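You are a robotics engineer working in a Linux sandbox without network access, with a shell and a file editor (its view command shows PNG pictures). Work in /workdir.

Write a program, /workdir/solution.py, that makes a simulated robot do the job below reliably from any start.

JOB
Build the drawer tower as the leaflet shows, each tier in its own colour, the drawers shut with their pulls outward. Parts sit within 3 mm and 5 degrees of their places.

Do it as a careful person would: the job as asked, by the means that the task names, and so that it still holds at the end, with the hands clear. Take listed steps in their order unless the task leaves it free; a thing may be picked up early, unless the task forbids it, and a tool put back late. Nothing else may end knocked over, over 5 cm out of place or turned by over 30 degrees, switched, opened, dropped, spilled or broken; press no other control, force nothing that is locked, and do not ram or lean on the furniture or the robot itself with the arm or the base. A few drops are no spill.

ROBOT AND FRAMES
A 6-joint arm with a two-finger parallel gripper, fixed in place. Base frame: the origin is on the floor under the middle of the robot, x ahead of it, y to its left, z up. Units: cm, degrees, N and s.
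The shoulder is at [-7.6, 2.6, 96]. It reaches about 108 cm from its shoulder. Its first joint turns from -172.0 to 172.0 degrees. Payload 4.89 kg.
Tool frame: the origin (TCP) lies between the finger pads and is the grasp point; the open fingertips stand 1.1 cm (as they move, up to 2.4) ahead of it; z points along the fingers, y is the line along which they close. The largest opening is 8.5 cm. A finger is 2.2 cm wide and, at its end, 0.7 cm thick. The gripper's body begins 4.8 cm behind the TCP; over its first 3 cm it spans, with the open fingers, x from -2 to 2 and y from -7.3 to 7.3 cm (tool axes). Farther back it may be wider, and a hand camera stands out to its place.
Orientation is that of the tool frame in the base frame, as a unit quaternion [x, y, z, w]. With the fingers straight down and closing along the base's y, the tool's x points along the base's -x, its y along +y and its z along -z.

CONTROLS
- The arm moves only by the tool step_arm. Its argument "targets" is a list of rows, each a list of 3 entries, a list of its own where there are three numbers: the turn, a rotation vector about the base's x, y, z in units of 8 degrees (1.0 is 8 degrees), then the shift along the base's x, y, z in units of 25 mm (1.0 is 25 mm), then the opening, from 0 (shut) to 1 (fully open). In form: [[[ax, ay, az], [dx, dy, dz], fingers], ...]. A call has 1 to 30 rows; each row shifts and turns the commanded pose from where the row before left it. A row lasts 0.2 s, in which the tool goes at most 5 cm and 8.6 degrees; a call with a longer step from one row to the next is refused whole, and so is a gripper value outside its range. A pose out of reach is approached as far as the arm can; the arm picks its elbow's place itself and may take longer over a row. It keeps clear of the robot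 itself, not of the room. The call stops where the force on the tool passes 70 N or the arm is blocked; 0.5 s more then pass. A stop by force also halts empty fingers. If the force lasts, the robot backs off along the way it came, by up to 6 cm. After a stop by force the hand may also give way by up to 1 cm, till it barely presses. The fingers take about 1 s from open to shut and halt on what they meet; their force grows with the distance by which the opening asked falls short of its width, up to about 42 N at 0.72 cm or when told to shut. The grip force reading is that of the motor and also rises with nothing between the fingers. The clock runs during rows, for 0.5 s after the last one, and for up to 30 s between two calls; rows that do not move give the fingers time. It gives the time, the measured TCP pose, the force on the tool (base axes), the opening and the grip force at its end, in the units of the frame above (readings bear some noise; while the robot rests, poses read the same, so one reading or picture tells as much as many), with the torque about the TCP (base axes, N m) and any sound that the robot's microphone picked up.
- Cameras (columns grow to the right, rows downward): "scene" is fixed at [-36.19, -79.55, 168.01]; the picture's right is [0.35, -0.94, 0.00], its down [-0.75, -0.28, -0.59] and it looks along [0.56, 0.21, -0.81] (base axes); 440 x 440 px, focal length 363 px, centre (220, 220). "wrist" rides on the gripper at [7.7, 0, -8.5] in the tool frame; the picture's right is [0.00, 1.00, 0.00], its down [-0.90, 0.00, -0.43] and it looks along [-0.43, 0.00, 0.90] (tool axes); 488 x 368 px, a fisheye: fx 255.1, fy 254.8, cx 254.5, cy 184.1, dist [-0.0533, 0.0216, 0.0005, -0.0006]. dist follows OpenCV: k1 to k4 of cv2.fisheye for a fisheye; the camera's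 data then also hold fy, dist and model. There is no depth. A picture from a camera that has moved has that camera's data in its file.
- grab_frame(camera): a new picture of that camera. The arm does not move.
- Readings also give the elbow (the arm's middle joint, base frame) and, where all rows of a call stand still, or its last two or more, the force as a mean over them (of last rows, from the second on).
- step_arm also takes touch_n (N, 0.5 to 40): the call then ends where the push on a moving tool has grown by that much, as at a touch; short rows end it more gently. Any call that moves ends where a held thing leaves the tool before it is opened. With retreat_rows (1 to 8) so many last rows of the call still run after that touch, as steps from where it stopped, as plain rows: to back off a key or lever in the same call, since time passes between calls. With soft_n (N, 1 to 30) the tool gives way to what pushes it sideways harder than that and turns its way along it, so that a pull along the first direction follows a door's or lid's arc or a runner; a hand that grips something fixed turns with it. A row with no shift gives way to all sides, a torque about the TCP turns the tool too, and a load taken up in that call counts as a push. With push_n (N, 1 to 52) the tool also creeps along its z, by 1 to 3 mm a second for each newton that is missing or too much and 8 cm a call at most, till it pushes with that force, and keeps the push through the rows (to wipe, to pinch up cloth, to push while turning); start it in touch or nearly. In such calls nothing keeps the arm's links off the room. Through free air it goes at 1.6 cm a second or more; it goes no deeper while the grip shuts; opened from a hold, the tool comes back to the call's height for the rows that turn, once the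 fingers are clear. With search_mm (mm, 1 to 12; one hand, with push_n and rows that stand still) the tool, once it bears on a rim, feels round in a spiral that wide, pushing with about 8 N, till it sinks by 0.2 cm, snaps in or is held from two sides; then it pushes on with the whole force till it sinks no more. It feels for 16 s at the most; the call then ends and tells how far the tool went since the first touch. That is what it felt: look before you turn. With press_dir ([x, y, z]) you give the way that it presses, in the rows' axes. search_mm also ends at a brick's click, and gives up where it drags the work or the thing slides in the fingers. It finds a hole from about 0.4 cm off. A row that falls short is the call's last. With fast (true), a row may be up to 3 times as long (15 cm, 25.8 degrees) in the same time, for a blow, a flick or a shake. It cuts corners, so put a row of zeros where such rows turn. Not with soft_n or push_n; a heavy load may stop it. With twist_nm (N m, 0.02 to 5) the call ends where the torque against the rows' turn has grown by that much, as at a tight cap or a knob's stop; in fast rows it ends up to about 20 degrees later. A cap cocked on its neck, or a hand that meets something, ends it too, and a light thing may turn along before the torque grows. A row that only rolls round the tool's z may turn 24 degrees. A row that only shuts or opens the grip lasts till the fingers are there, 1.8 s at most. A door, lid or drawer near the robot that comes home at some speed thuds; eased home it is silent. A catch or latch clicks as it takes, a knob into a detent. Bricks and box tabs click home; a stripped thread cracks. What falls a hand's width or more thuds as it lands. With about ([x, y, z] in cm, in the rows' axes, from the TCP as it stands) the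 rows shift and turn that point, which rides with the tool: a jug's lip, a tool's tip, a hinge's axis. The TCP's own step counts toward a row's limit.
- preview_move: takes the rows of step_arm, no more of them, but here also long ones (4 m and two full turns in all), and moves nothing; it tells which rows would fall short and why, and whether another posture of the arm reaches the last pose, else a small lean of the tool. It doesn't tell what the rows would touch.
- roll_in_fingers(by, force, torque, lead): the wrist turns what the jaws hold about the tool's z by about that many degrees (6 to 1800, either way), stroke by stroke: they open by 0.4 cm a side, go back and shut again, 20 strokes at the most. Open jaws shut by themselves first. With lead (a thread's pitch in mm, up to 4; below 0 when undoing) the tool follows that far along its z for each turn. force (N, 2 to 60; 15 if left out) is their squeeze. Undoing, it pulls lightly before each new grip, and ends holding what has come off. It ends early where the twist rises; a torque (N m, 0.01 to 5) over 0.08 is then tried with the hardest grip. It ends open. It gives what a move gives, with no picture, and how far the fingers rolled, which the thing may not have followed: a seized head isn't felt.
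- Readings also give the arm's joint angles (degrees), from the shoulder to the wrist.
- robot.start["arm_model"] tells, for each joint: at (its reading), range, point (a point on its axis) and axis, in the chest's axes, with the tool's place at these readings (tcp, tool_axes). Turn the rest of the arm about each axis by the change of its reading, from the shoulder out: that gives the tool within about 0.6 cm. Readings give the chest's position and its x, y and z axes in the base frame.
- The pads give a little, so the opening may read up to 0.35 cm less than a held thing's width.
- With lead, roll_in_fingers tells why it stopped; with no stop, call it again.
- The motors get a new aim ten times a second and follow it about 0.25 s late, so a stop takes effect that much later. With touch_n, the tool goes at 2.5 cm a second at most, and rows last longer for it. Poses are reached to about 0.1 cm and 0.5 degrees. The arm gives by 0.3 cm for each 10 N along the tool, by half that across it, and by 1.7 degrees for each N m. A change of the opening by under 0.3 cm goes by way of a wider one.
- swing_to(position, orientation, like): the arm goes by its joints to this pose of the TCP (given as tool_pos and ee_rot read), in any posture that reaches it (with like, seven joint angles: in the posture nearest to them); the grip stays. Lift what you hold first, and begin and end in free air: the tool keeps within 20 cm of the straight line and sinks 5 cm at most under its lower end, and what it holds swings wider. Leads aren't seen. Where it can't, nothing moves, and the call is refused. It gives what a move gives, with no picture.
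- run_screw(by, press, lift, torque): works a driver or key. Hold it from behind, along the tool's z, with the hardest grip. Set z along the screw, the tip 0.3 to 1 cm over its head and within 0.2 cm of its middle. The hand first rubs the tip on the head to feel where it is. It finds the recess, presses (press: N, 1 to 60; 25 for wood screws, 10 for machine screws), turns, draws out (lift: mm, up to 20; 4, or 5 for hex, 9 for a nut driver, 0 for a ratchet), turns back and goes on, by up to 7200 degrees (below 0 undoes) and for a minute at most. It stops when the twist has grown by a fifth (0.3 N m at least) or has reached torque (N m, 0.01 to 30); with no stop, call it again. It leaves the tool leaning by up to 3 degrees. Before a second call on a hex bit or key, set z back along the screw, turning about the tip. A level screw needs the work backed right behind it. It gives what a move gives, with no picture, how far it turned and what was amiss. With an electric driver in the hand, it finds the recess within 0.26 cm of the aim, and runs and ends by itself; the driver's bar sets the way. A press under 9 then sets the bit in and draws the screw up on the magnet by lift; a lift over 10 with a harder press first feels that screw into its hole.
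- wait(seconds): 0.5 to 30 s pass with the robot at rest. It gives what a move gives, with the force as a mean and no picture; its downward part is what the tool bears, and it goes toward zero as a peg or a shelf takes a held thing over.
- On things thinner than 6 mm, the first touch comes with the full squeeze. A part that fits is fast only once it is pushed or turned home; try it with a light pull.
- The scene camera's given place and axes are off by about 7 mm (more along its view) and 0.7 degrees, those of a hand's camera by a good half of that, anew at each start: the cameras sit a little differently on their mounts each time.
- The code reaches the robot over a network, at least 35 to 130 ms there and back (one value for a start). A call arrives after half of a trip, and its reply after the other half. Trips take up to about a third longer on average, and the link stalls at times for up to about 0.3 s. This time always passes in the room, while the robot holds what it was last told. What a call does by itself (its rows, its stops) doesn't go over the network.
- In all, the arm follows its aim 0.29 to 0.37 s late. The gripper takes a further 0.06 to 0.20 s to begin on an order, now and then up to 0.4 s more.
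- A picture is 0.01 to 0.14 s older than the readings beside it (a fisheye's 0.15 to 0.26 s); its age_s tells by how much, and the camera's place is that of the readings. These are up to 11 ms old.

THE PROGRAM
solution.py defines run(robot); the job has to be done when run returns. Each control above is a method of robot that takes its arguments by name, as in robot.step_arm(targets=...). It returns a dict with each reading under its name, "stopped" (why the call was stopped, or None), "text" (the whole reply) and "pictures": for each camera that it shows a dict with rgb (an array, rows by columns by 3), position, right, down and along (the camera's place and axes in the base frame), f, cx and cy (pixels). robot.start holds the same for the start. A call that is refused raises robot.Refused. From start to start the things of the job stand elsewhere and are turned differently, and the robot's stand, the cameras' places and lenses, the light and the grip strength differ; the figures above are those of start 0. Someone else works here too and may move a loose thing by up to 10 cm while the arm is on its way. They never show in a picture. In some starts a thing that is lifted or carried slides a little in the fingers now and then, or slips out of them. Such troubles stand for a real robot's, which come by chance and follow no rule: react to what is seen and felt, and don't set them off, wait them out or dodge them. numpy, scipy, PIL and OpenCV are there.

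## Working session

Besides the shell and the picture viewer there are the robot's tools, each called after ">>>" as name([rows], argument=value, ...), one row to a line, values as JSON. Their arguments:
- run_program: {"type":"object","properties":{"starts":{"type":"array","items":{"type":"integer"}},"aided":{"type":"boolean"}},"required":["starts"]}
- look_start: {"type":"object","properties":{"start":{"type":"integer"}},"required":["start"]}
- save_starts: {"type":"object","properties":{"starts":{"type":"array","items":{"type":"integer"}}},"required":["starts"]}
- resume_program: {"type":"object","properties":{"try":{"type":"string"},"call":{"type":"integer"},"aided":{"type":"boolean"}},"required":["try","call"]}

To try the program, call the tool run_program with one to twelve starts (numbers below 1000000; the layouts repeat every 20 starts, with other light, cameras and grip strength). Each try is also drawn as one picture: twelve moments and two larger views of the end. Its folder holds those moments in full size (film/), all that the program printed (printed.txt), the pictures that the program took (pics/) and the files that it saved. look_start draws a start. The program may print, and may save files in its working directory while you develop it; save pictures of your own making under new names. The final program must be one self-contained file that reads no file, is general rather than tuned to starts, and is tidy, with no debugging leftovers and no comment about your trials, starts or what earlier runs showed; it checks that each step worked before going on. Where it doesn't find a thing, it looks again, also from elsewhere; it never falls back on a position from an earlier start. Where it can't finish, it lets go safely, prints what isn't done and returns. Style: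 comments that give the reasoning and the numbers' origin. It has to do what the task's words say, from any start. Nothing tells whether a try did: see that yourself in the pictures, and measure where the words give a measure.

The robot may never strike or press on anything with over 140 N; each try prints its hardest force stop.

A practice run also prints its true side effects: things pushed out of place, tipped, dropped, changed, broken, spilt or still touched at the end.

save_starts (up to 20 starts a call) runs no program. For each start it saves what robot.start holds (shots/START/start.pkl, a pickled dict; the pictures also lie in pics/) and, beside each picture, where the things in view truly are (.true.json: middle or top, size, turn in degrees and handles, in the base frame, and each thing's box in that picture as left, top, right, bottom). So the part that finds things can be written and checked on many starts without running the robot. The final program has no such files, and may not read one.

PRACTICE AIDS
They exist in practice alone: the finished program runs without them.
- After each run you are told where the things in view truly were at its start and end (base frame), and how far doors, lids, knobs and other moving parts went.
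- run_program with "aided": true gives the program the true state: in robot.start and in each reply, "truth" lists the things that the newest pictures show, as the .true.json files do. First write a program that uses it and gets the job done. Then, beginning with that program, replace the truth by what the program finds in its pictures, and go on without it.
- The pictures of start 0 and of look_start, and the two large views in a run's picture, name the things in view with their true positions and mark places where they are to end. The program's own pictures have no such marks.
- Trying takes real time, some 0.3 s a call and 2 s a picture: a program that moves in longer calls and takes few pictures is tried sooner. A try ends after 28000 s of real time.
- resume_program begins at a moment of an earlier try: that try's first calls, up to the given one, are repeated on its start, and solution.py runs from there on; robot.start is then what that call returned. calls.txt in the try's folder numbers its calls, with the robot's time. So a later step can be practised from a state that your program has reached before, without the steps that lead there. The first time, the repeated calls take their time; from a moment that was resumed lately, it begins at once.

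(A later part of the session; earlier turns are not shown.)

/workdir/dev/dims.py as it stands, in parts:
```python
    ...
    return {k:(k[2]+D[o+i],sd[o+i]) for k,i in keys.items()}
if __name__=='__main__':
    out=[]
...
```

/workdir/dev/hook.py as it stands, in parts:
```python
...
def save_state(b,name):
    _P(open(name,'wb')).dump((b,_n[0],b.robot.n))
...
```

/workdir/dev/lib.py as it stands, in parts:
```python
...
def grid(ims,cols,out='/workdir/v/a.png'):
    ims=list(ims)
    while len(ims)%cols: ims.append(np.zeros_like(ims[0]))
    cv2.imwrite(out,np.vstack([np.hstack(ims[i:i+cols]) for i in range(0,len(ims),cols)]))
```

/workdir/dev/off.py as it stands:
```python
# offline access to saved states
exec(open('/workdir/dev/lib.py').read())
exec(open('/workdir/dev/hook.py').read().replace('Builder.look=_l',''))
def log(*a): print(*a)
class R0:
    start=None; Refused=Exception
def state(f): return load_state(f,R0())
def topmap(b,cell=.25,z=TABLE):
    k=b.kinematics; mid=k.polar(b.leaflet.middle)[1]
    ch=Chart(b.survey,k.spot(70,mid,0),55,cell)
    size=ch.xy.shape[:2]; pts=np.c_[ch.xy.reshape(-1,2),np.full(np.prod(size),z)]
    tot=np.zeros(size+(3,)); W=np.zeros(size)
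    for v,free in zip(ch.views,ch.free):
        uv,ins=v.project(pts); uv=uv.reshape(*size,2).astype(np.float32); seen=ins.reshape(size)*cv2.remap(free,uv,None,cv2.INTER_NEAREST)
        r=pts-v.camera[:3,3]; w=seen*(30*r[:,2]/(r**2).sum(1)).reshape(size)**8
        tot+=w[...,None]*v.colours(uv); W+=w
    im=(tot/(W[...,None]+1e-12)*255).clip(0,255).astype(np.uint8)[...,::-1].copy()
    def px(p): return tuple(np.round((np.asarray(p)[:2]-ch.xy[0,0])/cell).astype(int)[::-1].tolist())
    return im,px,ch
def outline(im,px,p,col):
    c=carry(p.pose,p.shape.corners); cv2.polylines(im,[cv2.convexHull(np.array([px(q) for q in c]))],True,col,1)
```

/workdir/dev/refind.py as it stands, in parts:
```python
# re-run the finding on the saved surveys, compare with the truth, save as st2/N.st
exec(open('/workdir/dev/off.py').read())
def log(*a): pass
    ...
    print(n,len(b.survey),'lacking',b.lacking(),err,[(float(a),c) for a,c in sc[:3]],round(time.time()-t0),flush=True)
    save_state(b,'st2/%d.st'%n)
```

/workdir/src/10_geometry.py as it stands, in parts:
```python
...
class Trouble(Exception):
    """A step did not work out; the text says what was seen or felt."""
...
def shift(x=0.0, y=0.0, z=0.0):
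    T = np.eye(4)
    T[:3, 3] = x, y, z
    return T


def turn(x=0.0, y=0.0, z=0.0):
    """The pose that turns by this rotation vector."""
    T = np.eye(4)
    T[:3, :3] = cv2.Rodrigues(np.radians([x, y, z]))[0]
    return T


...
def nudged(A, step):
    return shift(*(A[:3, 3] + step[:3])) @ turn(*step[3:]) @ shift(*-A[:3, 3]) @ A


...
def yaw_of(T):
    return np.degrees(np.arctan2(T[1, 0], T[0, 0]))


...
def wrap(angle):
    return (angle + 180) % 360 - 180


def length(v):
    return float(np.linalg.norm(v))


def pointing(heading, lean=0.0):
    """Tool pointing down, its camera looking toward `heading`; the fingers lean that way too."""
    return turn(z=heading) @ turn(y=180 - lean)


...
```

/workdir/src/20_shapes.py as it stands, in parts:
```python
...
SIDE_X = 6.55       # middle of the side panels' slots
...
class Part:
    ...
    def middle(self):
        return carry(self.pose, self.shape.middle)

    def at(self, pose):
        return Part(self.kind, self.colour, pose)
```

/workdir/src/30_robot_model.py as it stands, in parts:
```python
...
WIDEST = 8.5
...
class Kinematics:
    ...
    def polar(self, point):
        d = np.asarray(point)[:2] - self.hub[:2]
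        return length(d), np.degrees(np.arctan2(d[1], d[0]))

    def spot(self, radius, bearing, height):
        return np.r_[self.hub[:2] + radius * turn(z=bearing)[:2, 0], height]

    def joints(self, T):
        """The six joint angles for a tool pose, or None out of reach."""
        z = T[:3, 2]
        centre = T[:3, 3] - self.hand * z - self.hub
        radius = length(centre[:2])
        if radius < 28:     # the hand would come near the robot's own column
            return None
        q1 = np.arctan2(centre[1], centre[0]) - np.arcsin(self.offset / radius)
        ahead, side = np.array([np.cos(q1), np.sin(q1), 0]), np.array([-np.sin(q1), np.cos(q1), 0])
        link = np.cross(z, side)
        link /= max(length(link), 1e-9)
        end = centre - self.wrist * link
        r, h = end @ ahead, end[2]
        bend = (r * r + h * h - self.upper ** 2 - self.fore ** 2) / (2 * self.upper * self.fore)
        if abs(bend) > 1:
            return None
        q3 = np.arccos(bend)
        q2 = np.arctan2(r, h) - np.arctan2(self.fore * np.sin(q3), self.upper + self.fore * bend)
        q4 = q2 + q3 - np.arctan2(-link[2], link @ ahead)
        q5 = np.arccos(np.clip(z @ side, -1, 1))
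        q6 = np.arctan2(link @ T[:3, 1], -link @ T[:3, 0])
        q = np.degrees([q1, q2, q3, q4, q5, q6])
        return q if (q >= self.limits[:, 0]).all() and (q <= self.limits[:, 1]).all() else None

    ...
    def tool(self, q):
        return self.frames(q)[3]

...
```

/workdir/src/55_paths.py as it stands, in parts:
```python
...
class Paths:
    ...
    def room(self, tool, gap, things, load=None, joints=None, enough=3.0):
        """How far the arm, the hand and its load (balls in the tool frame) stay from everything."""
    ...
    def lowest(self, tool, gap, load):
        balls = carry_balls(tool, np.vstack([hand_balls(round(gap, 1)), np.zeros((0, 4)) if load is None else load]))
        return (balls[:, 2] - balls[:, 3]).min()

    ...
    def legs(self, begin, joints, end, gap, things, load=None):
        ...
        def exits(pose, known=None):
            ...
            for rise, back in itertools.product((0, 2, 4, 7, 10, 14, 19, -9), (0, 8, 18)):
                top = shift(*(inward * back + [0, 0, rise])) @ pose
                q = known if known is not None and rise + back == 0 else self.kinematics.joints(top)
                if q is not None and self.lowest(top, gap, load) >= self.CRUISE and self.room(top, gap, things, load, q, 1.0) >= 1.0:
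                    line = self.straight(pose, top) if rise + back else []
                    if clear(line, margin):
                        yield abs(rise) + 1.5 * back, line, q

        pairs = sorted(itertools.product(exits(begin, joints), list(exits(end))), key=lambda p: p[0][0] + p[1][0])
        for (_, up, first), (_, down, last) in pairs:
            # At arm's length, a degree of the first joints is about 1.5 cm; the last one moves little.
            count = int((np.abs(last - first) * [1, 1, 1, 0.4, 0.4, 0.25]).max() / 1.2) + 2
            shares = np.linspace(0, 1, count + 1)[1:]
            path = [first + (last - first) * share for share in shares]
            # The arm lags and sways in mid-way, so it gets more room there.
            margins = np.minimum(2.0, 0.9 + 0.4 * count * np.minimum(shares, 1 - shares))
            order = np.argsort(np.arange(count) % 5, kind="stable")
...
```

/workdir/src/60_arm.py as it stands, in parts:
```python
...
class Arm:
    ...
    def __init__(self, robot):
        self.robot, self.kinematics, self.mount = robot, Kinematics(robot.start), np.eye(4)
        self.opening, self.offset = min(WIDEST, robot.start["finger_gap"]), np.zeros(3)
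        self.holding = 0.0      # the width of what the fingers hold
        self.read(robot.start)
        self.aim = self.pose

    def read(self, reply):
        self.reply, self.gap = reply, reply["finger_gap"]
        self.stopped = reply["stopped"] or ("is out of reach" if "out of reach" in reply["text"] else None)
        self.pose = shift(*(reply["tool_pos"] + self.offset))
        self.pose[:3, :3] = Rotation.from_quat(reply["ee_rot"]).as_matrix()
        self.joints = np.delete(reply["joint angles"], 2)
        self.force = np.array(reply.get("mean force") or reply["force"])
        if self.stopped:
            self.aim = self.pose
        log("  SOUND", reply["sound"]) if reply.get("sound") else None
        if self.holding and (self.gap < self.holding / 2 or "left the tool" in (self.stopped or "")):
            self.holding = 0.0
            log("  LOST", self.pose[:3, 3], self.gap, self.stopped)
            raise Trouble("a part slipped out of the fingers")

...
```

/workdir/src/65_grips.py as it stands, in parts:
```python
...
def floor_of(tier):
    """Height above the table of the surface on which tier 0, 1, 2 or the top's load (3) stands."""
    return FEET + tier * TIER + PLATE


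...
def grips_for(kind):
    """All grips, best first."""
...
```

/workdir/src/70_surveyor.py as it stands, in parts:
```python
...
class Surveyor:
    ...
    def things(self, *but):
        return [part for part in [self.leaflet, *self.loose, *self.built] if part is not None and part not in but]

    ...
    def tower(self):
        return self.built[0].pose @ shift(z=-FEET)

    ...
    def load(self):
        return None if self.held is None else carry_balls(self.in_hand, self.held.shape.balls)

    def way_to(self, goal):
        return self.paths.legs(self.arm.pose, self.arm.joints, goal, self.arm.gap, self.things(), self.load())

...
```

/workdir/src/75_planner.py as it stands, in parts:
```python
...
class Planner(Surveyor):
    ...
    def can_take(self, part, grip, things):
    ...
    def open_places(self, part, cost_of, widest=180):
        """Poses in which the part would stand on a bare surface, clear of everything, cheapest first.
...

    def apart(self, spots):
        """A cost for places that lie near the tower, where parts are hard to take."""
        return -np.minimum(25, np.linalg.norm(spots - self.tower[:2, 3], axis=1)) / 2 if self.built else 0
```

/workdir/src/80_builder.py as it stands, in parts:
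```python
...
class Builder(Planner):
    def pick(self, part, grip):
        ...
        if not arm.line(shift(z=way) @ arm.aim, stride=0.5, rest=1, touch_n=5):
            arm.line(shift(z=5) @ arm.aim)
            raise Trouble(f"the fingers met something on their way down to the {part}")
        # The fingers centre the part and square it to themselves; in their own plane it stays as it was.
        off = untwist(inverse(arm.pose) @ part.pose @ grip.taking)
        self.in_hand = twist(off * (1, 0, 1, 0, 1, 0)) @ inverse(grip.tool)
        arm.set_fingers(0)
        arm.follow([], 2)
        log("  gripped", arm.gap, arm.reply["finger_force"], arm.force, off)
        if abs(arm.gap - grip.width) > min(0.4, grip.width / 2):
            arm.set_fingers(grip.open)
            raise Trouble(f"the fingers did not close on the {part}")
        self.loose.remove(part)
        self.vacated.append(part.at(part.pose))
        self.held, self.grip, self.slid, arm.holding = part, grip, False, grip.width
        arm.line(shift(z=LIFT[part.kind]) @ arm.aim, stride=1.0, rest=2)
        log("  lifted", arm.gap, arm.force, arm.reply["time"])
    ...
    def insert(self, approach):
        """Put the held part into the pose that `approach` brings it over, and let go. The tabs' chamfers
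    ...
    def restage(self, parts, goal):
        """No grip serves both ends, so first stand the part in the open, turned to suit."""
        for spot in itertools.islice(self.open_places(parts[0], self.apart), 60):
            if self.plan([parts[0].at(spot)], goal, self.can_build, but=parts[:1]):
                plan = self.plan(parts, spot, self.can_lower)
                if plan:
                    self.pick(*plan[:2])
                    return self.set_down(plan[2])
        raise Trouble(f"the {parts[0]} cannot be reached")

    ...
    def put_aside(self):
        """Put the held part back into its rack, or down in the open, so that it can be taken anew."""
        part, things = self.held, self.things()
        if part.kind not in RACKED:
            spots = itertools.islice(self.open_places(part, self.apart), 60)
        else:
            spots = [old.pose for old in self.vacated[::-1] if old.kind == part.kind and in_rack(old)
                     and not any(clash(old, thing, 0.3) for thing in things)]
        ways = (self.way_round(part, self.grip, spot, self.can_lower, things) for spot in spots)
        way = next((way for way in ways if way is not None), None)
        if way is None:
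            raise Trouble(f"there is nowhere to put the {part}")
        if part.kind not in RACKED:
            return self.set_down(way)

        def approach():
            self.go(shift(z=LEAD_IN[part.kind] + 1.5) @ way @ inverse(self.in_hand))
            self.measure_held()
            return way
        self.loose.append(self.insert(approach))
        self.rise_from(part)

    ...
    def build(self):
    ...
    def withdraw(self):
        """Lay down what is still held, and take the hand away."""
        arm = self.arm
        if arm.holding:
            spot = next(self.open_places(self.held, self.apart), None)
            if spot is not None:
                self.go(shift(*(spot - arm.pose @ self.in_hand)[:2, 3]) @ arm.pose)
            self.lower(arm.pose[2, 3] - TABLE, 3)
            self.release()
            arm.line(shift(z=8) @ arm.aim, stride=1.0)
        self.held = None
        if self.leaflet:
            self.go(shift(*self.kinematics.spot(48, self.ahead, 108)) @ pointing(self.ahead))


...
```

```bash
cd /workdir && cat > dev/sim.py <<'X'
# offline dry run of the job's planning: a teleporting robot, perfect perception
exec(open('/workdir/dev/off.py').read())
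VERB='-v' in sys.argv
def log(*a):
    if VERB or a[0] in('TROUBLE',): print(*a)
def note(*a): pass
class Fake:
    Refused=ZeroDivisionError
    def __init__(s,b): s.b=b; s.n=0; s.t=0; s.pose=b.arm.pose.copy(); s.gap=b.arm.gap; s.worst=[]; s.grab=None
    def step_arm(s,targets,touch_n=None,**k):
        b=s.b; s.n+=1; stop=None
        for r,d,g in targets:
            assert length(d)*2.5<=5 and length(r)*8<=8.6,(r,d)
            new=nudged(s.pose,np.r_[np.array(d)*2.5,np.array(r)*8])
            if touch_n and b.held is not None and s.floor is not None and (new@b.in_hand)[2,3]<s.floor-.02:
                stop='touched as much as was asked'; break
            q=b.kinematics.joints(new)
            if q is None: print('  UNREACHABLE row',new[:3,3],b.arm.joints,sys._getframe(2).f_code.co_name,sys._getframe(3).f_code.co_name)
            else: s.q=q
            s.pose=new; s.t+=max(.2,length(d)*2.5/2.5 if touch_n else 0)
            s.gap=g*WIDEST if g>0 or s.grab is None else s.grab
            rm=b.paths.room(new,max(s.gap,0),[p for p in b.things() if p is not s.target],None,s.q,0.3)
            if rm<0.05: s.worst.append((round(rm,2),len(b.built),sys._getframe(2).f_code.co_name,sys._getframe(3).f_code.co_name))
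        s.t+=.7
        return {'stopped':stop,'text':'','time':s.t,'tool_pos':s.pose[:3,3]-b.arm.offset,'ee_rot':Rotation.from_matrix(s.pose[:3,:3]).as_quat(),'finger_gap':s.gap,'finger_force':0,'force':[0,0,0],'joint angles':np.insert(s.q,2,0)}
class V: id=0
class Dry(Builder):
    def look(s):
        if s.held is not None: s.held.pose=s.arm.pose@s.in_hand
        return V()
    def refit(s,p,v): return True
    def measure_held(s): return s.look()
    def measure_built(s,*a): pass
    def measure_error(s,p,v): return np.zeros(6)
    def pick(s,p,g):
        s.robot.grab=g.width; s.robot.target=p; s.robot.floor=None; s.picks.append(round(g.cost,1)); super().pick(p,g); s.robot.grab=g.width
    def set_down(s,goal):
        s.robot.floor=goal[2,3]; s.picks[-1]=(s.picks[-1],); super().set_down(goal); s.robot.floor=None
    def feel_in(s,goal):
        s.robot.floor=goal[2,3]; r=super().feel_in(goal); s.robot.floor=None; return r
    def shut(s,d): s.robot.grab=None; s.robot.target=d; super().shut(d)
    def recover(s): raise Trouble('no recovery offline')
TRIES=1
def dry(n,prep=None):
    t0=time.time(); b=state('st2/%d.st'%n); b.__class__=Dry; b.picks=[]
    b.robot=b.arm.robot=r=Fake(b); r.floor=r.target=None; r.q=b.arm.joints; b.arm.aim=b.arm.pose
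    if prep: prep(b)
    try: b.build(); b.withdraw(); res='ok'
    except Trouble as t: res='FAILED at %d'%len(b.built)
    site=(np.round(b.kinematics.polar(b.tower[:3,3]))-[0,round(b.ahead)],round(wrap(yaw_of(b.tower)+90-b.kinematics.polar(b.tower[:3,3])[1]))) if b.built else None
    print(n,res,site,'robot s',round(r.t),'cpu',round(time.time()-t0),str(b.picks).replace('np.float64',''),sorted(set(r.worst))[:3],flush=True)
    return b
if __name__=='__main__':
    for n in [int(a) for a in sys.argv[1:] if a[0]!='-']: dry(n)
X
(timeout 560 python dev/sim.py 0 1 2 3 4 5 6 7 8 9 > /tmp/a.txt 2>&1 &  timeout 560 python dev/sim.py 10 11 12 13 14 15 16 17 18 19 > /tmp/b.txt 2>&1; wait); cat /tmp/a.txt /tmp/b.txt | cut -c1-330 | head -80
```

```text
Trouble: there is no clear way for the arm.
TROUBLE there is no clear way for the arm call 274 496.399999999986
0 FAILED at 14 (array([70., -4.]), 15) robot s 496 cpu 27 [(0.0,), 2.0, 4.0, 0.0, 0.0, 0.0, 0.0, 0.0, 1.0, 0.0, 0.0, 0.0, 0.0, (0.0,), 1.5, (5.5,)] []
1 ok (array([75., -3.]), 0) robot s 656 cpu 35 [(0.0,), 2.0, 3.0, 0.0, 0.0, 3.0, 0.0, 0.0, 1.0, 0.0, 0.0, 0.0, 0.0, 1.5, (0.0,), 1.5, 0.5, 0.5, 3.0] []
  UNREACHABLE row [ 59.65 -72.35  98.46] [-49.51  34.19  95.63 129.82  90.   -92.22] along go
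  UNREACHABLE row [ 60.37 -73.31  98.46] [-49.51  34.19  95.63 129.82  90.   -92.22] along go
  UNREACHABLE row [ 60.37 -73.31  98.46] [-49.51  34.19  95.63 129.82  90.   -92.22] along go
  UNREACHABLE row [ 60.37 -73.31  98.46] [-49.51  34.19  95.63 129.82  90.   -92.22] along go
  UNREACHABLE row [ 59.28 -71.87  98.46] [-62.27  62.3   17.56  79.86  90.    -9.38] line sight
  UNREACHABLE row [ 58.2  -70.44  98.46] [-62.27  62.3   17.56  79.86  90.    -9.38] line sight
2 ok (array([81.,  5.]), 0) robot s 689 cpu 38 [(0.0,), 3.0, 7.0, 0.0, 0.0, 0.0, 0.0, 0.0, 2.0, 0.0, 0.0, 0.0, 0.0, (0.0,), 1.5, (1.5,), 1.5, 0.5, 0.5, 3.0] []
3 ok (array([76.,  1.]), 0) robot s 681 cpu 37 [(0.0,), (5.2,), 0.0, 10.0, 0.0, 0.0, 3.0, 0.0, 0.0, 2.0, 0.0, 0.0, 0.0, 0.0, 1.5, 1.5, 0.5, 0.5, 3.0] []
4 ok (array([ 50., -24.]), 0) robot s 690 cpu 29 [(0.0,), 0.0, 0.0, 0.0, 0.0, 1.0, 0.0, 0.0, 0.0, 0.0, 0.0, 0.0, 0.0, 1.5, (0.0,), 1.5, 0.5, 0.5, 0.0] []
Trouble: there is no clear way for the arm.
TROUBLE there is no clear way for the arm call 256 461.1999999999872
5 FAILED at 14 (array([66., -8.]), 0) robot s 461 cpu 23 [(0.0,), 0.0, 2.0, 0.0, 0.0, 0.0, 0.0, 0.0, 0.0, 0.0, 0.0, 0.0, 0.0, 1.5, (0.0,)] []
6 ok (array([63., -5.]), 0) robot s 650 cpu 31 [(0.0,), 0.0, 0.0, 0.0, 0.0, 0.0, 0.0, 0.0, 0.0, 0.0, 0.0, 0.0, 0.0, 1.5, (0.0,), 1.5, 0.5, 0.5, 1.0] []
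7 ok (array([64.,  5.]), 0) robot s 631 cpu 33 [(0.0,), 0.0, 1.0, 0.0, 0.0, 0.0, 0.0, 0.0, 0.0, 0.0, 0.0, 0.0, 0.0, 1.5, 1.5, 0.5, 0.5, 1.0] []
8 ok (array([68., -8.]), 0) robot s 659 cpu 39 [(0.0,), 0.0, 0.0, 0.0, 0.0, 0.0, 0.0, 0.0, 0.0, 0.0, 0.0, 0.0, 0.0, 1.5, (0.0,), 1.5, 0.5, 0.5, 2.0] []
Trouble: there is no clear way for the arm.
TROUBLE there is no clear way for the arm call 272 489.59999999998604
9 FAILED at 14 (array([68., -7.]), 15) robot s 490 cpu 31 [(0.0,), 0.0, 2.0, 0.0, 0.0, 0.0, 0.0, 0.0, 0.0, 0.0, 0.0, 0.0, 0.0, (0.0,), 1.5, (4.5,)] []
10 ok (array([59., -1.]), 0) robot s 623 cpu 27 [(0.0,), 0.0, 0.0, 0.0, 0.0, 0.0, 0.0, 0.0, 0.0, 0.0, 0.0, 0.0, 0.0, 1.5, 1.5, 0.5, 0.5, 0.0] []
11 ok (array([63., -7.]), 0) robot s 658 cpu 33 [(0.0,), 0.0, 0.0, 0.0, 0.0, 3.0, 0.0, 0.0, 0.0, 0.0, 0.0, 0.0, 0.0, 1.5, 1.5, 0.5, (0.0,), 0.5, 1.0] []
12 ok (array([63.,  6.]), 0) robot s 621 cpu 32 [(0.0,), 0.0, 0.0, 0.0, 0.0, 0.0, 0.0, 0.0, 0.0, 0.0, 0.0, 0.0, 0.0, 1.5, 1.5, 0.5, 0.5, 1.0] []
13 ok (array([70.,  0.]), 0) robot s 659 cpu 36 [(0.0,), 0.0, 1.0, 0.0, 0.0, 0.0, 0.0, 0.0, 0.0, 0.0, 0.0, 0.0, 0.0, 1.5, (0.5,), 1.5, 0.5, 0.5, 2.0] []
14 ok (array([63., -3.]), 0) robot s 627 cpu 28 [(0.0,), 0.0, 0.0, 0.0, 0.0, 0.0, 0.0, 0.0, 0.0, 0.0, 0.0, 0.0, 0.0, 1.5, 1.5, 0.5, 1.5, 1.0] []
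15 ok (array([76., -5.]), 0) robot s 658 cpu 33 [(0.0,), 2.0, 5.0, 0.0, 0.0, 3.0, 0.0, 0.0, 1.0, 0.0, 0.0, 0.0, 0.0, 1.5, (0.0,), 1.5, 0.5, 0.5, 3.0] []
16 ok (array([68., -1.]), 0) robot s 684 cpu 39 [(0.0,), 0.0, 1.0, 0.0, 0.0, 0.0, 0.0, 0.0, 0.0, 0.0, 0.0, 0.0, 0.0, (0.0,), 1.5, (0.0,), 1.5, 0.5, 0.5, 2.0] []
17 ok (array([68., -6.]), 0) robot s 701 cpu 46 [(0.0,), 2.0, 3.0, 0.0, 0.0, 0.0, 0.0, 0.0, 1.0, 0.0, 0.0, 0.0, 0.0, (0.0,), 1.5, (0.0,), 1.5, 0.5, 0.5, 2.0] []
18 ok (array([63.,  0.]), 0) robot s 676 cpu 38 [(0.0,), 3.0, 5.0, 0.0, 0.0, 0.0, 0.0, 0.0, 1.0, 0.0, 0.0, 0.0, 0.0, 1.5, (0.0,), 1.5, 0.5, 0.5, 1.0] []
19 ok (array([68., -1.]), 0) robot s 687 cpu 42 [(0.0,), 0.0, 0.0, 0.0, 0.0, 0.0, 0.0, 0.0, 0.0, 0.0, 0.0, 0.0, 0.0, (0.0,), 1.5, (0.0,), 1.5, 0.5, 0.5, 2.0] []
```

```bash
cd /workdir && cat > dev/t30.py <<'X'
__name__='x'
exec(open('/workdir/dev/sim.py').read())
import traceback
_go=Builder.go
def go(s,goal,legs=None):
    try: return _go(s,goal,legs)
    except Trouble:
        print([f.name for f in traceback.extract_stack()][-5:],'from',s.arm.pose[:3,3],s.arm.joints,'to',goal[:3,3],s.kinematics.joints(goal),'room',s.paths.room(goal,s.arm.gap,s.things(),s.load()),s.paths.room(s.arm.pose,s.arm.gap,s.things(),s.load()))
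        save_state(s,'/tmp/fail%d.st'%N)
        im,px,ch=topmap(s)
        for p in s.loose: outline(im,px,p,(0,255,0))
        for p in s.built: outline(im,px,p,(0,0,255))
        if s.held: outline(im,px,s.held.at(goal@s.in_hand),(255,0,0)); outline(im,px,s.held,(255,255,0))
        cv2.imwrite('/tmp/f%d.png'%N,im)
        raise
Builder.go=go
Fake.__reduce__=lambda s:(int,())
for N in map(int,sys.argv[1:]): dry(N)
X
(python dev/t30.py 0 9 > /tmp/a.txt 2>&1 &  python dev/t30.py 5 > /tmp/b.txt 2>&1; wait); cat /tmp/a.txt /tmp/b.txt | cut -c1-330; python -c "
import cv2,numpy as np
cv2.imwrite('v/a.png',np.hstack([cv2.imread('/tmp/f%d.png'%n) for n in (0,5,9)]))"
```

```text
['add', 'restage', 'set_down', 'set_down', 'go'] from [ 27.7  -97.84  83.56] [-81.93  77.35  20.48 124.88 103.49  24.55] to [ 49.25 -27.92  83.55] [-34.78  24.95 111.68 127.76 118.78 107.96] room 3.0 2.0709940222430196
Trouble: there is no clear way for the arm.
TROUBLE there is no clear way for the arm call 274 496.399999999986
0 FAILED at 14 (array([70., -4.]), 15) robot s 496 cpu 34 [(0.0,), 2.0, 4.0, 0.0, 0.0, 0.0, 0.0, 0.0, 1.0, 0.0, 0.0, 0.0, 0.0, (0.0,), 1.5, (5.5,)] []
['add', 'restage', 'set_down', 'set_down', 'go'] from [ 41.09 -95.44  82.68] [-79.17  76.66  23.7  129.51  82.57 166.94] to [ 57.25 -24.47  82.68] [-37.24  37.49  85.16  92.95  94.45  -7.74] room 3.0 3.0
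Trouble: there is no clear way for the arm.
TROUBLE there is no clear way for the arm call 272 489.59999999998604
9 FAILED at 14 (array([68., -7.]), 15) robot s 490 cpu 29 [(0.0,), 0.0, 2.0, 0.0, 0.0, 0.0, 0.0, 0.0, 0.0, 0.0, 0.0, 0.0, 0.0, (0.0,), 1.5, (4.5,)] []
['add', 'restage', 'set_down', 'set_down', 'go'] from [ 33.23 -80.2   81.77] [-80.36  58.78  49.16 107.94  90.   149.46] to [ 49.45 -34.53  81.26] [-52.46  24.62 113.52 138.14  90.   -13.97] room 3.0 3.0
Trouble: there is no clear way for the arm.
TROUBLE there is no clear way for the arm call 256 461.1999999999872
5 FAILED at 14 (array([66., -8.]), 0) robot s 461 cpu 32 [(0.0,), 0.0, 2.0, 0.0, 0.0, 0.0, 0.0, 0.0, 0.0, 0.0, 0.0, 0.0, 0.0, 1.5, (0.0,)] []
```

View /workdir/v/a.png

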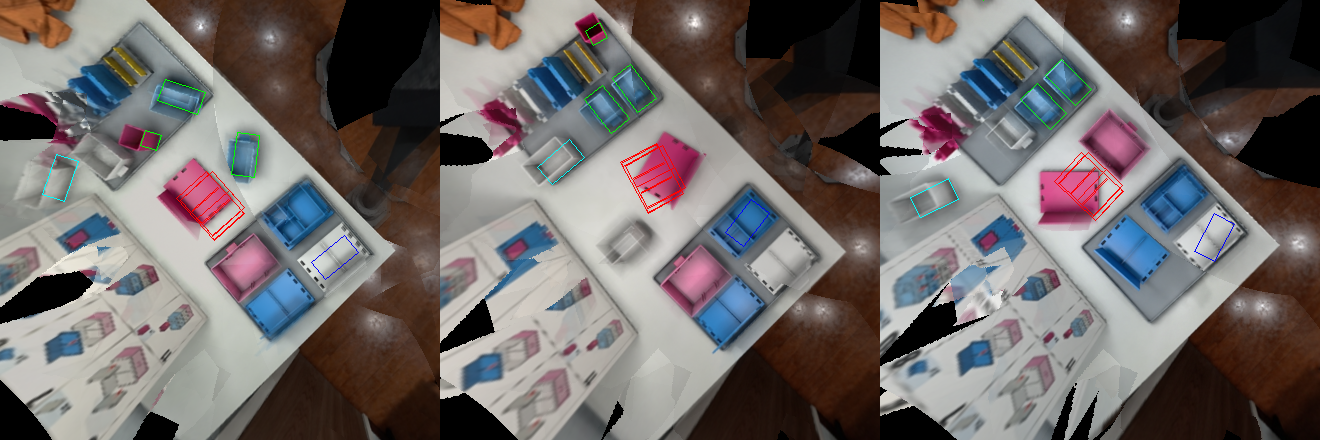

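```bash
cd /workdir && python - <<'X'
import re
p='src/55_paths.py'; s=open(p).read()
s=s.replace('''        pairs = sorted(itertools.product(exits(begin, joints), list(exits(end)))''','''        if self.room(end, gap, things, load) < 0.2:
            return None
        pairs = sorted(itertools.product(exits(begin, joints), list(exits(end)))''')
s=s.rstrip('\n')+'''

    def route(self, begin, joints, end, gap, things, load=None):
        """The legs of the direct way or else of one by the robot's side, where there is height to pass the tower."""
        legs = self.legs(begin, joints, end, gap, things, load)
        if legs or self.room(end, gap, things, load) < 0.2:
            return legs
        first, last = (self.kinematics.polar(pose[:3, 3])[1] for pose in (begin, end))
        for radius, height in ((48, 106), (40, 110)):
            out, back = (shift(*self.kinematics.spot(radius, bearing, height)) @ pointing(bearing) for bearing in (first, last))
            ways = [self.legs(a, q, b, gap, things, load) for a, q, b in ((begin, joints, out), (out, None, back), (back, None, end))]
            if all(ways):
                return sum(ways, [])
        return None


'''
open(p,'w').write(s)
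p='src/70_surveyor.py'; s=open(p).read()
s=s.replace("return self.paths.legs(self.arm.pose,","return self.paths.route(self.arm.pose,")
open(p,'w').write(s)
p='src/75_planner.py'; s=open(p).read()
s=s.replace('''    def apart(self, spots):
        """A cost for places that lie near the tower, where parts are hard to take."""
        return -np.minimum(25, np.linalg.norm(spots - self.tower[:2, 3], axis=1)) / 2 if self.built else 0
''','''    def resting_places(self, part):
        """Places to stand a part aside: near where it is, but not near the tower, where it is hard to take."""
        def cost_of(spots):
            apart = np.minimum(25, np.linalg.norm(spots - self.tower[:2, 3], axis=1)) if self.built else 0
            return np.linalg.norm(spots - part.middle[:2], axis=1) / 12 - apart / 2
        return itertools.islice(self.open_places(part, cost_of), 60)
''')
open(p,'w').write(s)
p='src/80_builder.py'; s=open(p).read()
s=s.replace("itertools.islice(self.open_places(parts[0], self.apart), 60)","self.resting_places(parts[0])")
s=s.replace("itertools.islice(self.open_places(part, self.apart), 60)","self.resting_places(part)")
s=s.replace("next(self.open_places(self.held, self.apart), None)","next(self.resting_places(self.held), None)")
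open(p,'w').write(s)
p='dev/sim.py'; s=open(p).read()
s=s.replace("    return b\n","""    im,px,ch=topmap(b)
    for p in b.vacated: outline(im,px,p,(0,255,0))
    for p in b.built[:1]+b.built[13:14]: outline(im,px,p,(0,0,255))
    cv2.putText(im,str(n),(3,24),0,.9,(0,255,255),2); cv2.imwrite('/tmp/f%d.png'%n,im)
    return b
""")
open(p,'w').write(s)
X
(timeout 570 python dev/sim.py 0 1 2 3 4 5 6 7 8 9 > /tmp/a.txt 2>&1 &  timeout 570 python dev/sim.py 10 11 12 13 14 15 16 17 18 19 > /tmp/b.txt 2>&1; wait); cat /tmp/a.txt /tmp/b.txt | sed 's/0\.0, //g' | cut -c1-230 | head -60; python -c "
exec(open('dev/lib.py').read())
grid([cv2.resize(cv2.imread('/tmp/f%d.png'%n)[:440,:440],(400,400),interpolation=cv2.INTER_AREA) for n in range(20)],5)"
```

```text
Trouble: there is no clear way for the arm.
TROUBLE there is no clear way for the arm call 274 496.599999999986
0 FAILED at 14 (array([70., -4.]), 15) robot s 497 cpu 30 [(0.0,), 2.0, 4.0, 1.0, (0.0,), 1.5, (5.5,)] []
1 ok (array([75., -3.]), 0) robot s 656 cpu 38 [(0.0,), 2.0, 3.0, 3.0, 1.0, 1.5, (0.0,), 1.5, 0.5, 0.5, 3.0] []
2 ok (array([81.,  5.]), 0) robot s 689 cpu 37 [(0.0,), 3.0, 7.0, 2.0, (0.0,), 1.5, (1.5,), 1.5, 0.5, 0.5, 3.0] []
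3 ok (array([76.,  1.]), 0) robot s 681 cpu 35 [(0.0,), (5.2,), 1.0, 13.0, 2.0, 1.5, 1.5, 0.5, 0.5, 3.0] []
4 ok (array([ 50., -24.]), 0) robot s 690 cpu 30 [(0.0,), 1.0, 1.5, (0.0,), 1.5, 0.5, 0.5, 0.0] []
5 ok (array([66., -8.]), 0) robot s 699 cpu 52 [(0.0,), 2.0, 1.5, (0.0,), 1.5, 0.5, (0.0,), 0.5, 1.0] []
6 ok (array([63., -5.]), 0) robot s 650 cpu 31 [(0.0,), 1.5, (0.0,), 1.5, 0.5, 0.5, 1.0] []
7 ok (array([64.,  5.]), 0) robot s 631 cpu 29 [(0.0,), 1.0, 1.5, 1.5, 0.5, 0.5, 1.0] []
8 ok (array([68., -8.]), 0) robot s 655 cpu 33 [(0.0,), 1.5, (0.5,), 1.5, 0.5, 0.5, 2.0] []
9 ok (array([68., -7.]), 15) robot s 699 cpu 37 [(0.0,), 2.0, (0.0,), 1.5, (4.5,), 1.5, 0.5, 0.5, 2.0] []
10 ok (array([59., -1.]), 0) robot s 623 cpu 27 [(0.0,), 1.5, 1.5, 0.5, 0.5, 0.0] []
11 ok (array([63., -7.]), 0) robot s 652 cpu 35 [(0.0,), 3.0, 1.5, 1.5, 0.5, (0.0,), 0.5, 1.0] []
12 ok (array([63.,  6.]), 0) robot s 621 cpu 28 [(0.0,), 1.5, 1.5, 0.5, 0.5, 1.0] []
13 ok (array([70.,  0.]), 0) robot s 655 cpu 34 [(0.0,), 1.0, 1.5, (0.5,), 1.5, 0.5, 0.5, 2.0] []
14 ok (array([63., -3.]), 0) robot s 627 cpu 29 [(0.0,), 1.5, 1.5, 0.5, 1.5, 1.0] []
15 ok (array([76., -5.]), 0) robot s 658 cpu 36 [(0.0,), 2.0, 5.0, 3.0, 1.0, 1.5, (0.0,), 1.5, 0.5, 0.5, 3.0] []
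16 ok (array([68., -1.]), 0) robot s 688 cpu 38 [(0.0,), 1.0, (0.0,), 1.5, (0.0,), 1.5, 0.5, 0.5, 2.0] []
17 ok (array([68., -6.]), 0) robot s 701 cpu 36 [(0.0,), 2.0, 3.0, 1.0, (0.0,), 1.5, (0.0,), 1.5, 0.5, 0.5, 2.0] []
18 ok (array([63.,  0.]), 0) robot s 676 cpu 32 [(0.0,), 3.0, 5.0, 1.0, 1.5, (0.0,), 1.5, 0.5, 0.5, 1.0] []
19 ok (array([68., -1.]), 0) robot s 687 cpu 34 [(0.0,), (0.0,), 1.5, (0.0,), 1.5, 0.5, 0.5, 2.0] []
```

View /workdir/v/a.png

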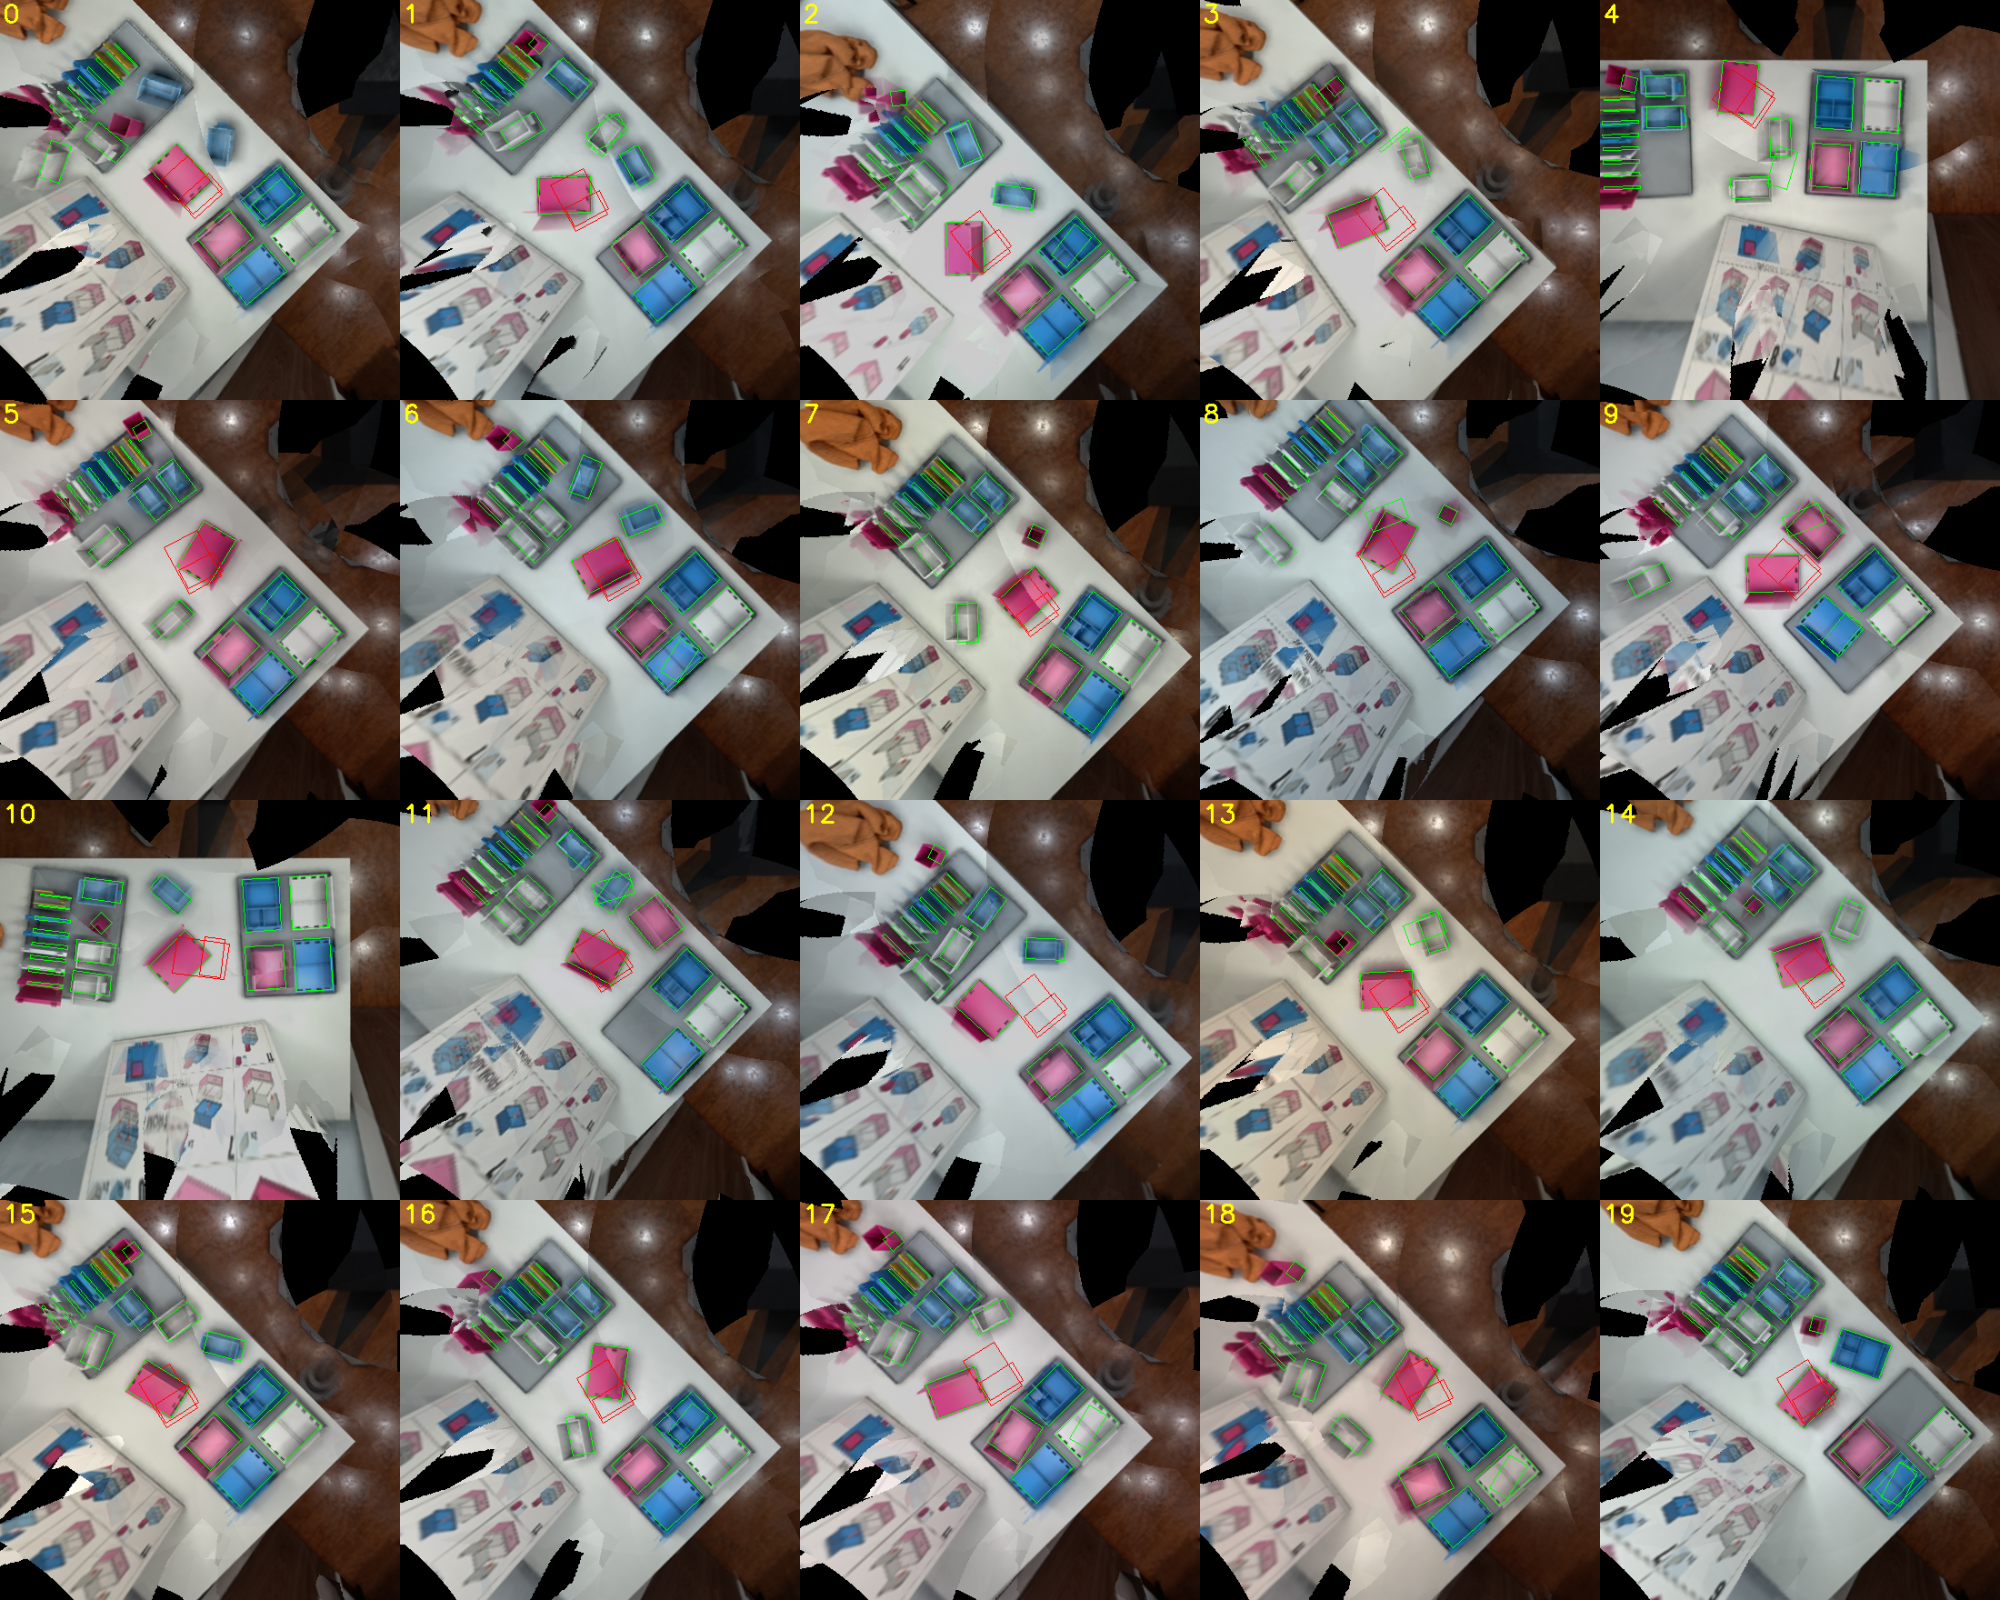

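```bash
cd /workdir && cat > dev/t31.py <<'X'
__name__='x'
exec(open('/workdir/dev/sim.py').read())
b=state('/tmp/fail0.st'); P=b.paths; k=b.kinematics
print(b.arm.pose[:3,3],b.arm.joints,b.arm.gap,k.polar(b.arm.pose[:3,3]))
for rise,back in itertools.product((0,2,4,7,10,14,19),(0,8,18)):
    inward=-turn(z=k.polar(b.arm.pose[:3,3])[1])[:3,0]
    top=shift(*(inward*back+[0,0,rise]))@b.arm.pose
    print(rise,back,k.joints(top),round(P.lowest(top,b.arm.gap,b.load()),1),round(P.room(top,b.arm.gap,b.things(),b.load()),1))
b=state('st2/3.st')
for p in b.loose:
    if str(p)=='pink side':
        print(p,k.polar(p.middle),wrap(yaw_of(p.pose)-b.kinematics.polar(p.middle)[1]))
        for g in grips_for('side'):
            if b.can_take(p,g,b.things(p)): print('   ',round(g.cost,1),g.tool[:3,3],g.taking[:3,2],b.kinematics.joints(p.pose@g.taking))
X
python dev/t31.py | cut -c1-150 | head -70
```

```text
[ 27.7  -97.84  83.56] [-81.93  77.35  20.48 124.88 103.49  24.55] 0.25 (100.21323144250061, np.float64(-77.49038423046004))
0 0 [-81.93  77.35  20.48 124.88 103.49  24.55] 78.0 2.1
0 8 [-82.37  60.37  55.43 142.95 103.29  24.15] 78.0 -1.1
0 18 [-83.05  47.95  80.81 156.05 102.98  23.52] 78.0 -0.5
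2 0 [-81.93  76.41  19.48 122.94 103.49  24.55] 80.0 2.0
2 8 [-82.37  58.99  55.02 141.15 103.29  24.15] 80.0 -0.4
2 18 [-83.05  46.28  80.46 154.03 102.98  23.52] 80.0 -0.5
4 0 [-81.93  75.71  17.99 120.75 103.49  24.55] 82.0 2.0
4 8 [-82.37  57.7   54.43 139.27 103.29  24.15] 82.0 0.3
4 18 [-83.05  44.68  79.98 151.95 102.98  23.52] 82.0 0.3
7 0 [-81.93  75.27  14.5  116.82 103.49  24.55] 85.0 2.0
7 8 [-82.37  55.93  53.22 136.3  103.29  24.15] 85.0 1.7
7 18 [-83.05  42.44  78.99 148.72 102.98  23.52] 85.0 2.2
10 0 None 88.0 -inf
10 8 [-82.37  54.39  51.6  133.14 103.29  24.15] 88.0 3.0
10 18 [-83.05  40.39  77.68 145.36 102.98  23.52] 88.0 3.0
14 0 None 92.0 -inf
14 8 [-82.37  52.72  48.74 128.61 103.29  24.15] 92.0 3.0
14 18 [-83.05  37.98  75.43 140.7  102.98  23.52] 92.0 3.0
19 0 None 97.0 -inf
19 8 [-82.37  51.37  43.88 122.39 103.29  24.15] 97.0 3.0
19 18 [-83.05  35.54  71.77 134.59 102.98  23.52] 97.0 3.0
pink side (97.00970479207412, np.float64(-73.98745010494723)) -156.74973780050505
    5.2 [-0.   -4.09  4.4 ] [ 0.    0.64 -0.77] [ -71.02   80.1    19.94  116.26  127.08 -115.75]
    6.2 [-0.   -4.39  4.23] [ 0.    0.77 -0.64] [ -69.04   81.7    22.36  124.58  136.66 -117.23]
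pink side (100.28521790728851, np.float64(-73.2019794145944)) -158.2577932049433
```

```bash
cd /workdir && cat > dev/t31.py <<'X'
__name__='x'
exec(open('/workdir/dev/sim.py').read())
class Stop(Exception): pass
def rs(s,parts,goal):
    global B,G; B=s; G=goal; raise Stop
Dry.restage=rs
try: dry(3)
except Stop: pass
b=B; k=b.kinematics
p=min([p for p in b.loose if str(p)=='pink side'],key=lambda p:k.polar(p.middle))
for g in grips_for('side'):
    if b.can_take(p,g,b.things(p)):
        print(round(g.cost,1),g.tool[:3,3],g.tool[:3,2],g.tool[:3,0])
        for x in (-1,1):
            for yaw in (0,180):
                T=b.tower@shift(x*SIDE_X,0,floor_of(0))@turn(z=yaw)@g.tool
                q=k.joints(T)
                print('  ',x,yaw,q,[(str(t),round(b.paths.room(T,g.width+1,[t]),1)) for t in b.things(p) if q is not None and b.paths.room(T,g.width+1,[t])<.5][:4],b.paths.room(T,g.width+1,[]))
X
python dev/t31.py | cut -c1-250 | head -70
```

```text
5.2 [-0.   -4.09  4.4 ] [ 0.    0.64 -0.77] [0.   0.77 0.64]
   -1 0 None [] -inf
   -1 180 None [] -inf
   1 0 [-71.88  42.88 108.35 189.47  77.23 164.32] [] 2.963222889123415
   1 180 None [] -inf
6.2 [-0.   -4.39  4.23] [ 0.    0.77 -0.64] [0.   0.64 0.77]
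   -1 0 None [] -inf
   -1 180 None [] -inf
   1 0 [-73.12  47.24 111.25 206.47  73.8  165.89] [] 1.3652293359048997
   1 180 None [] -inf
```

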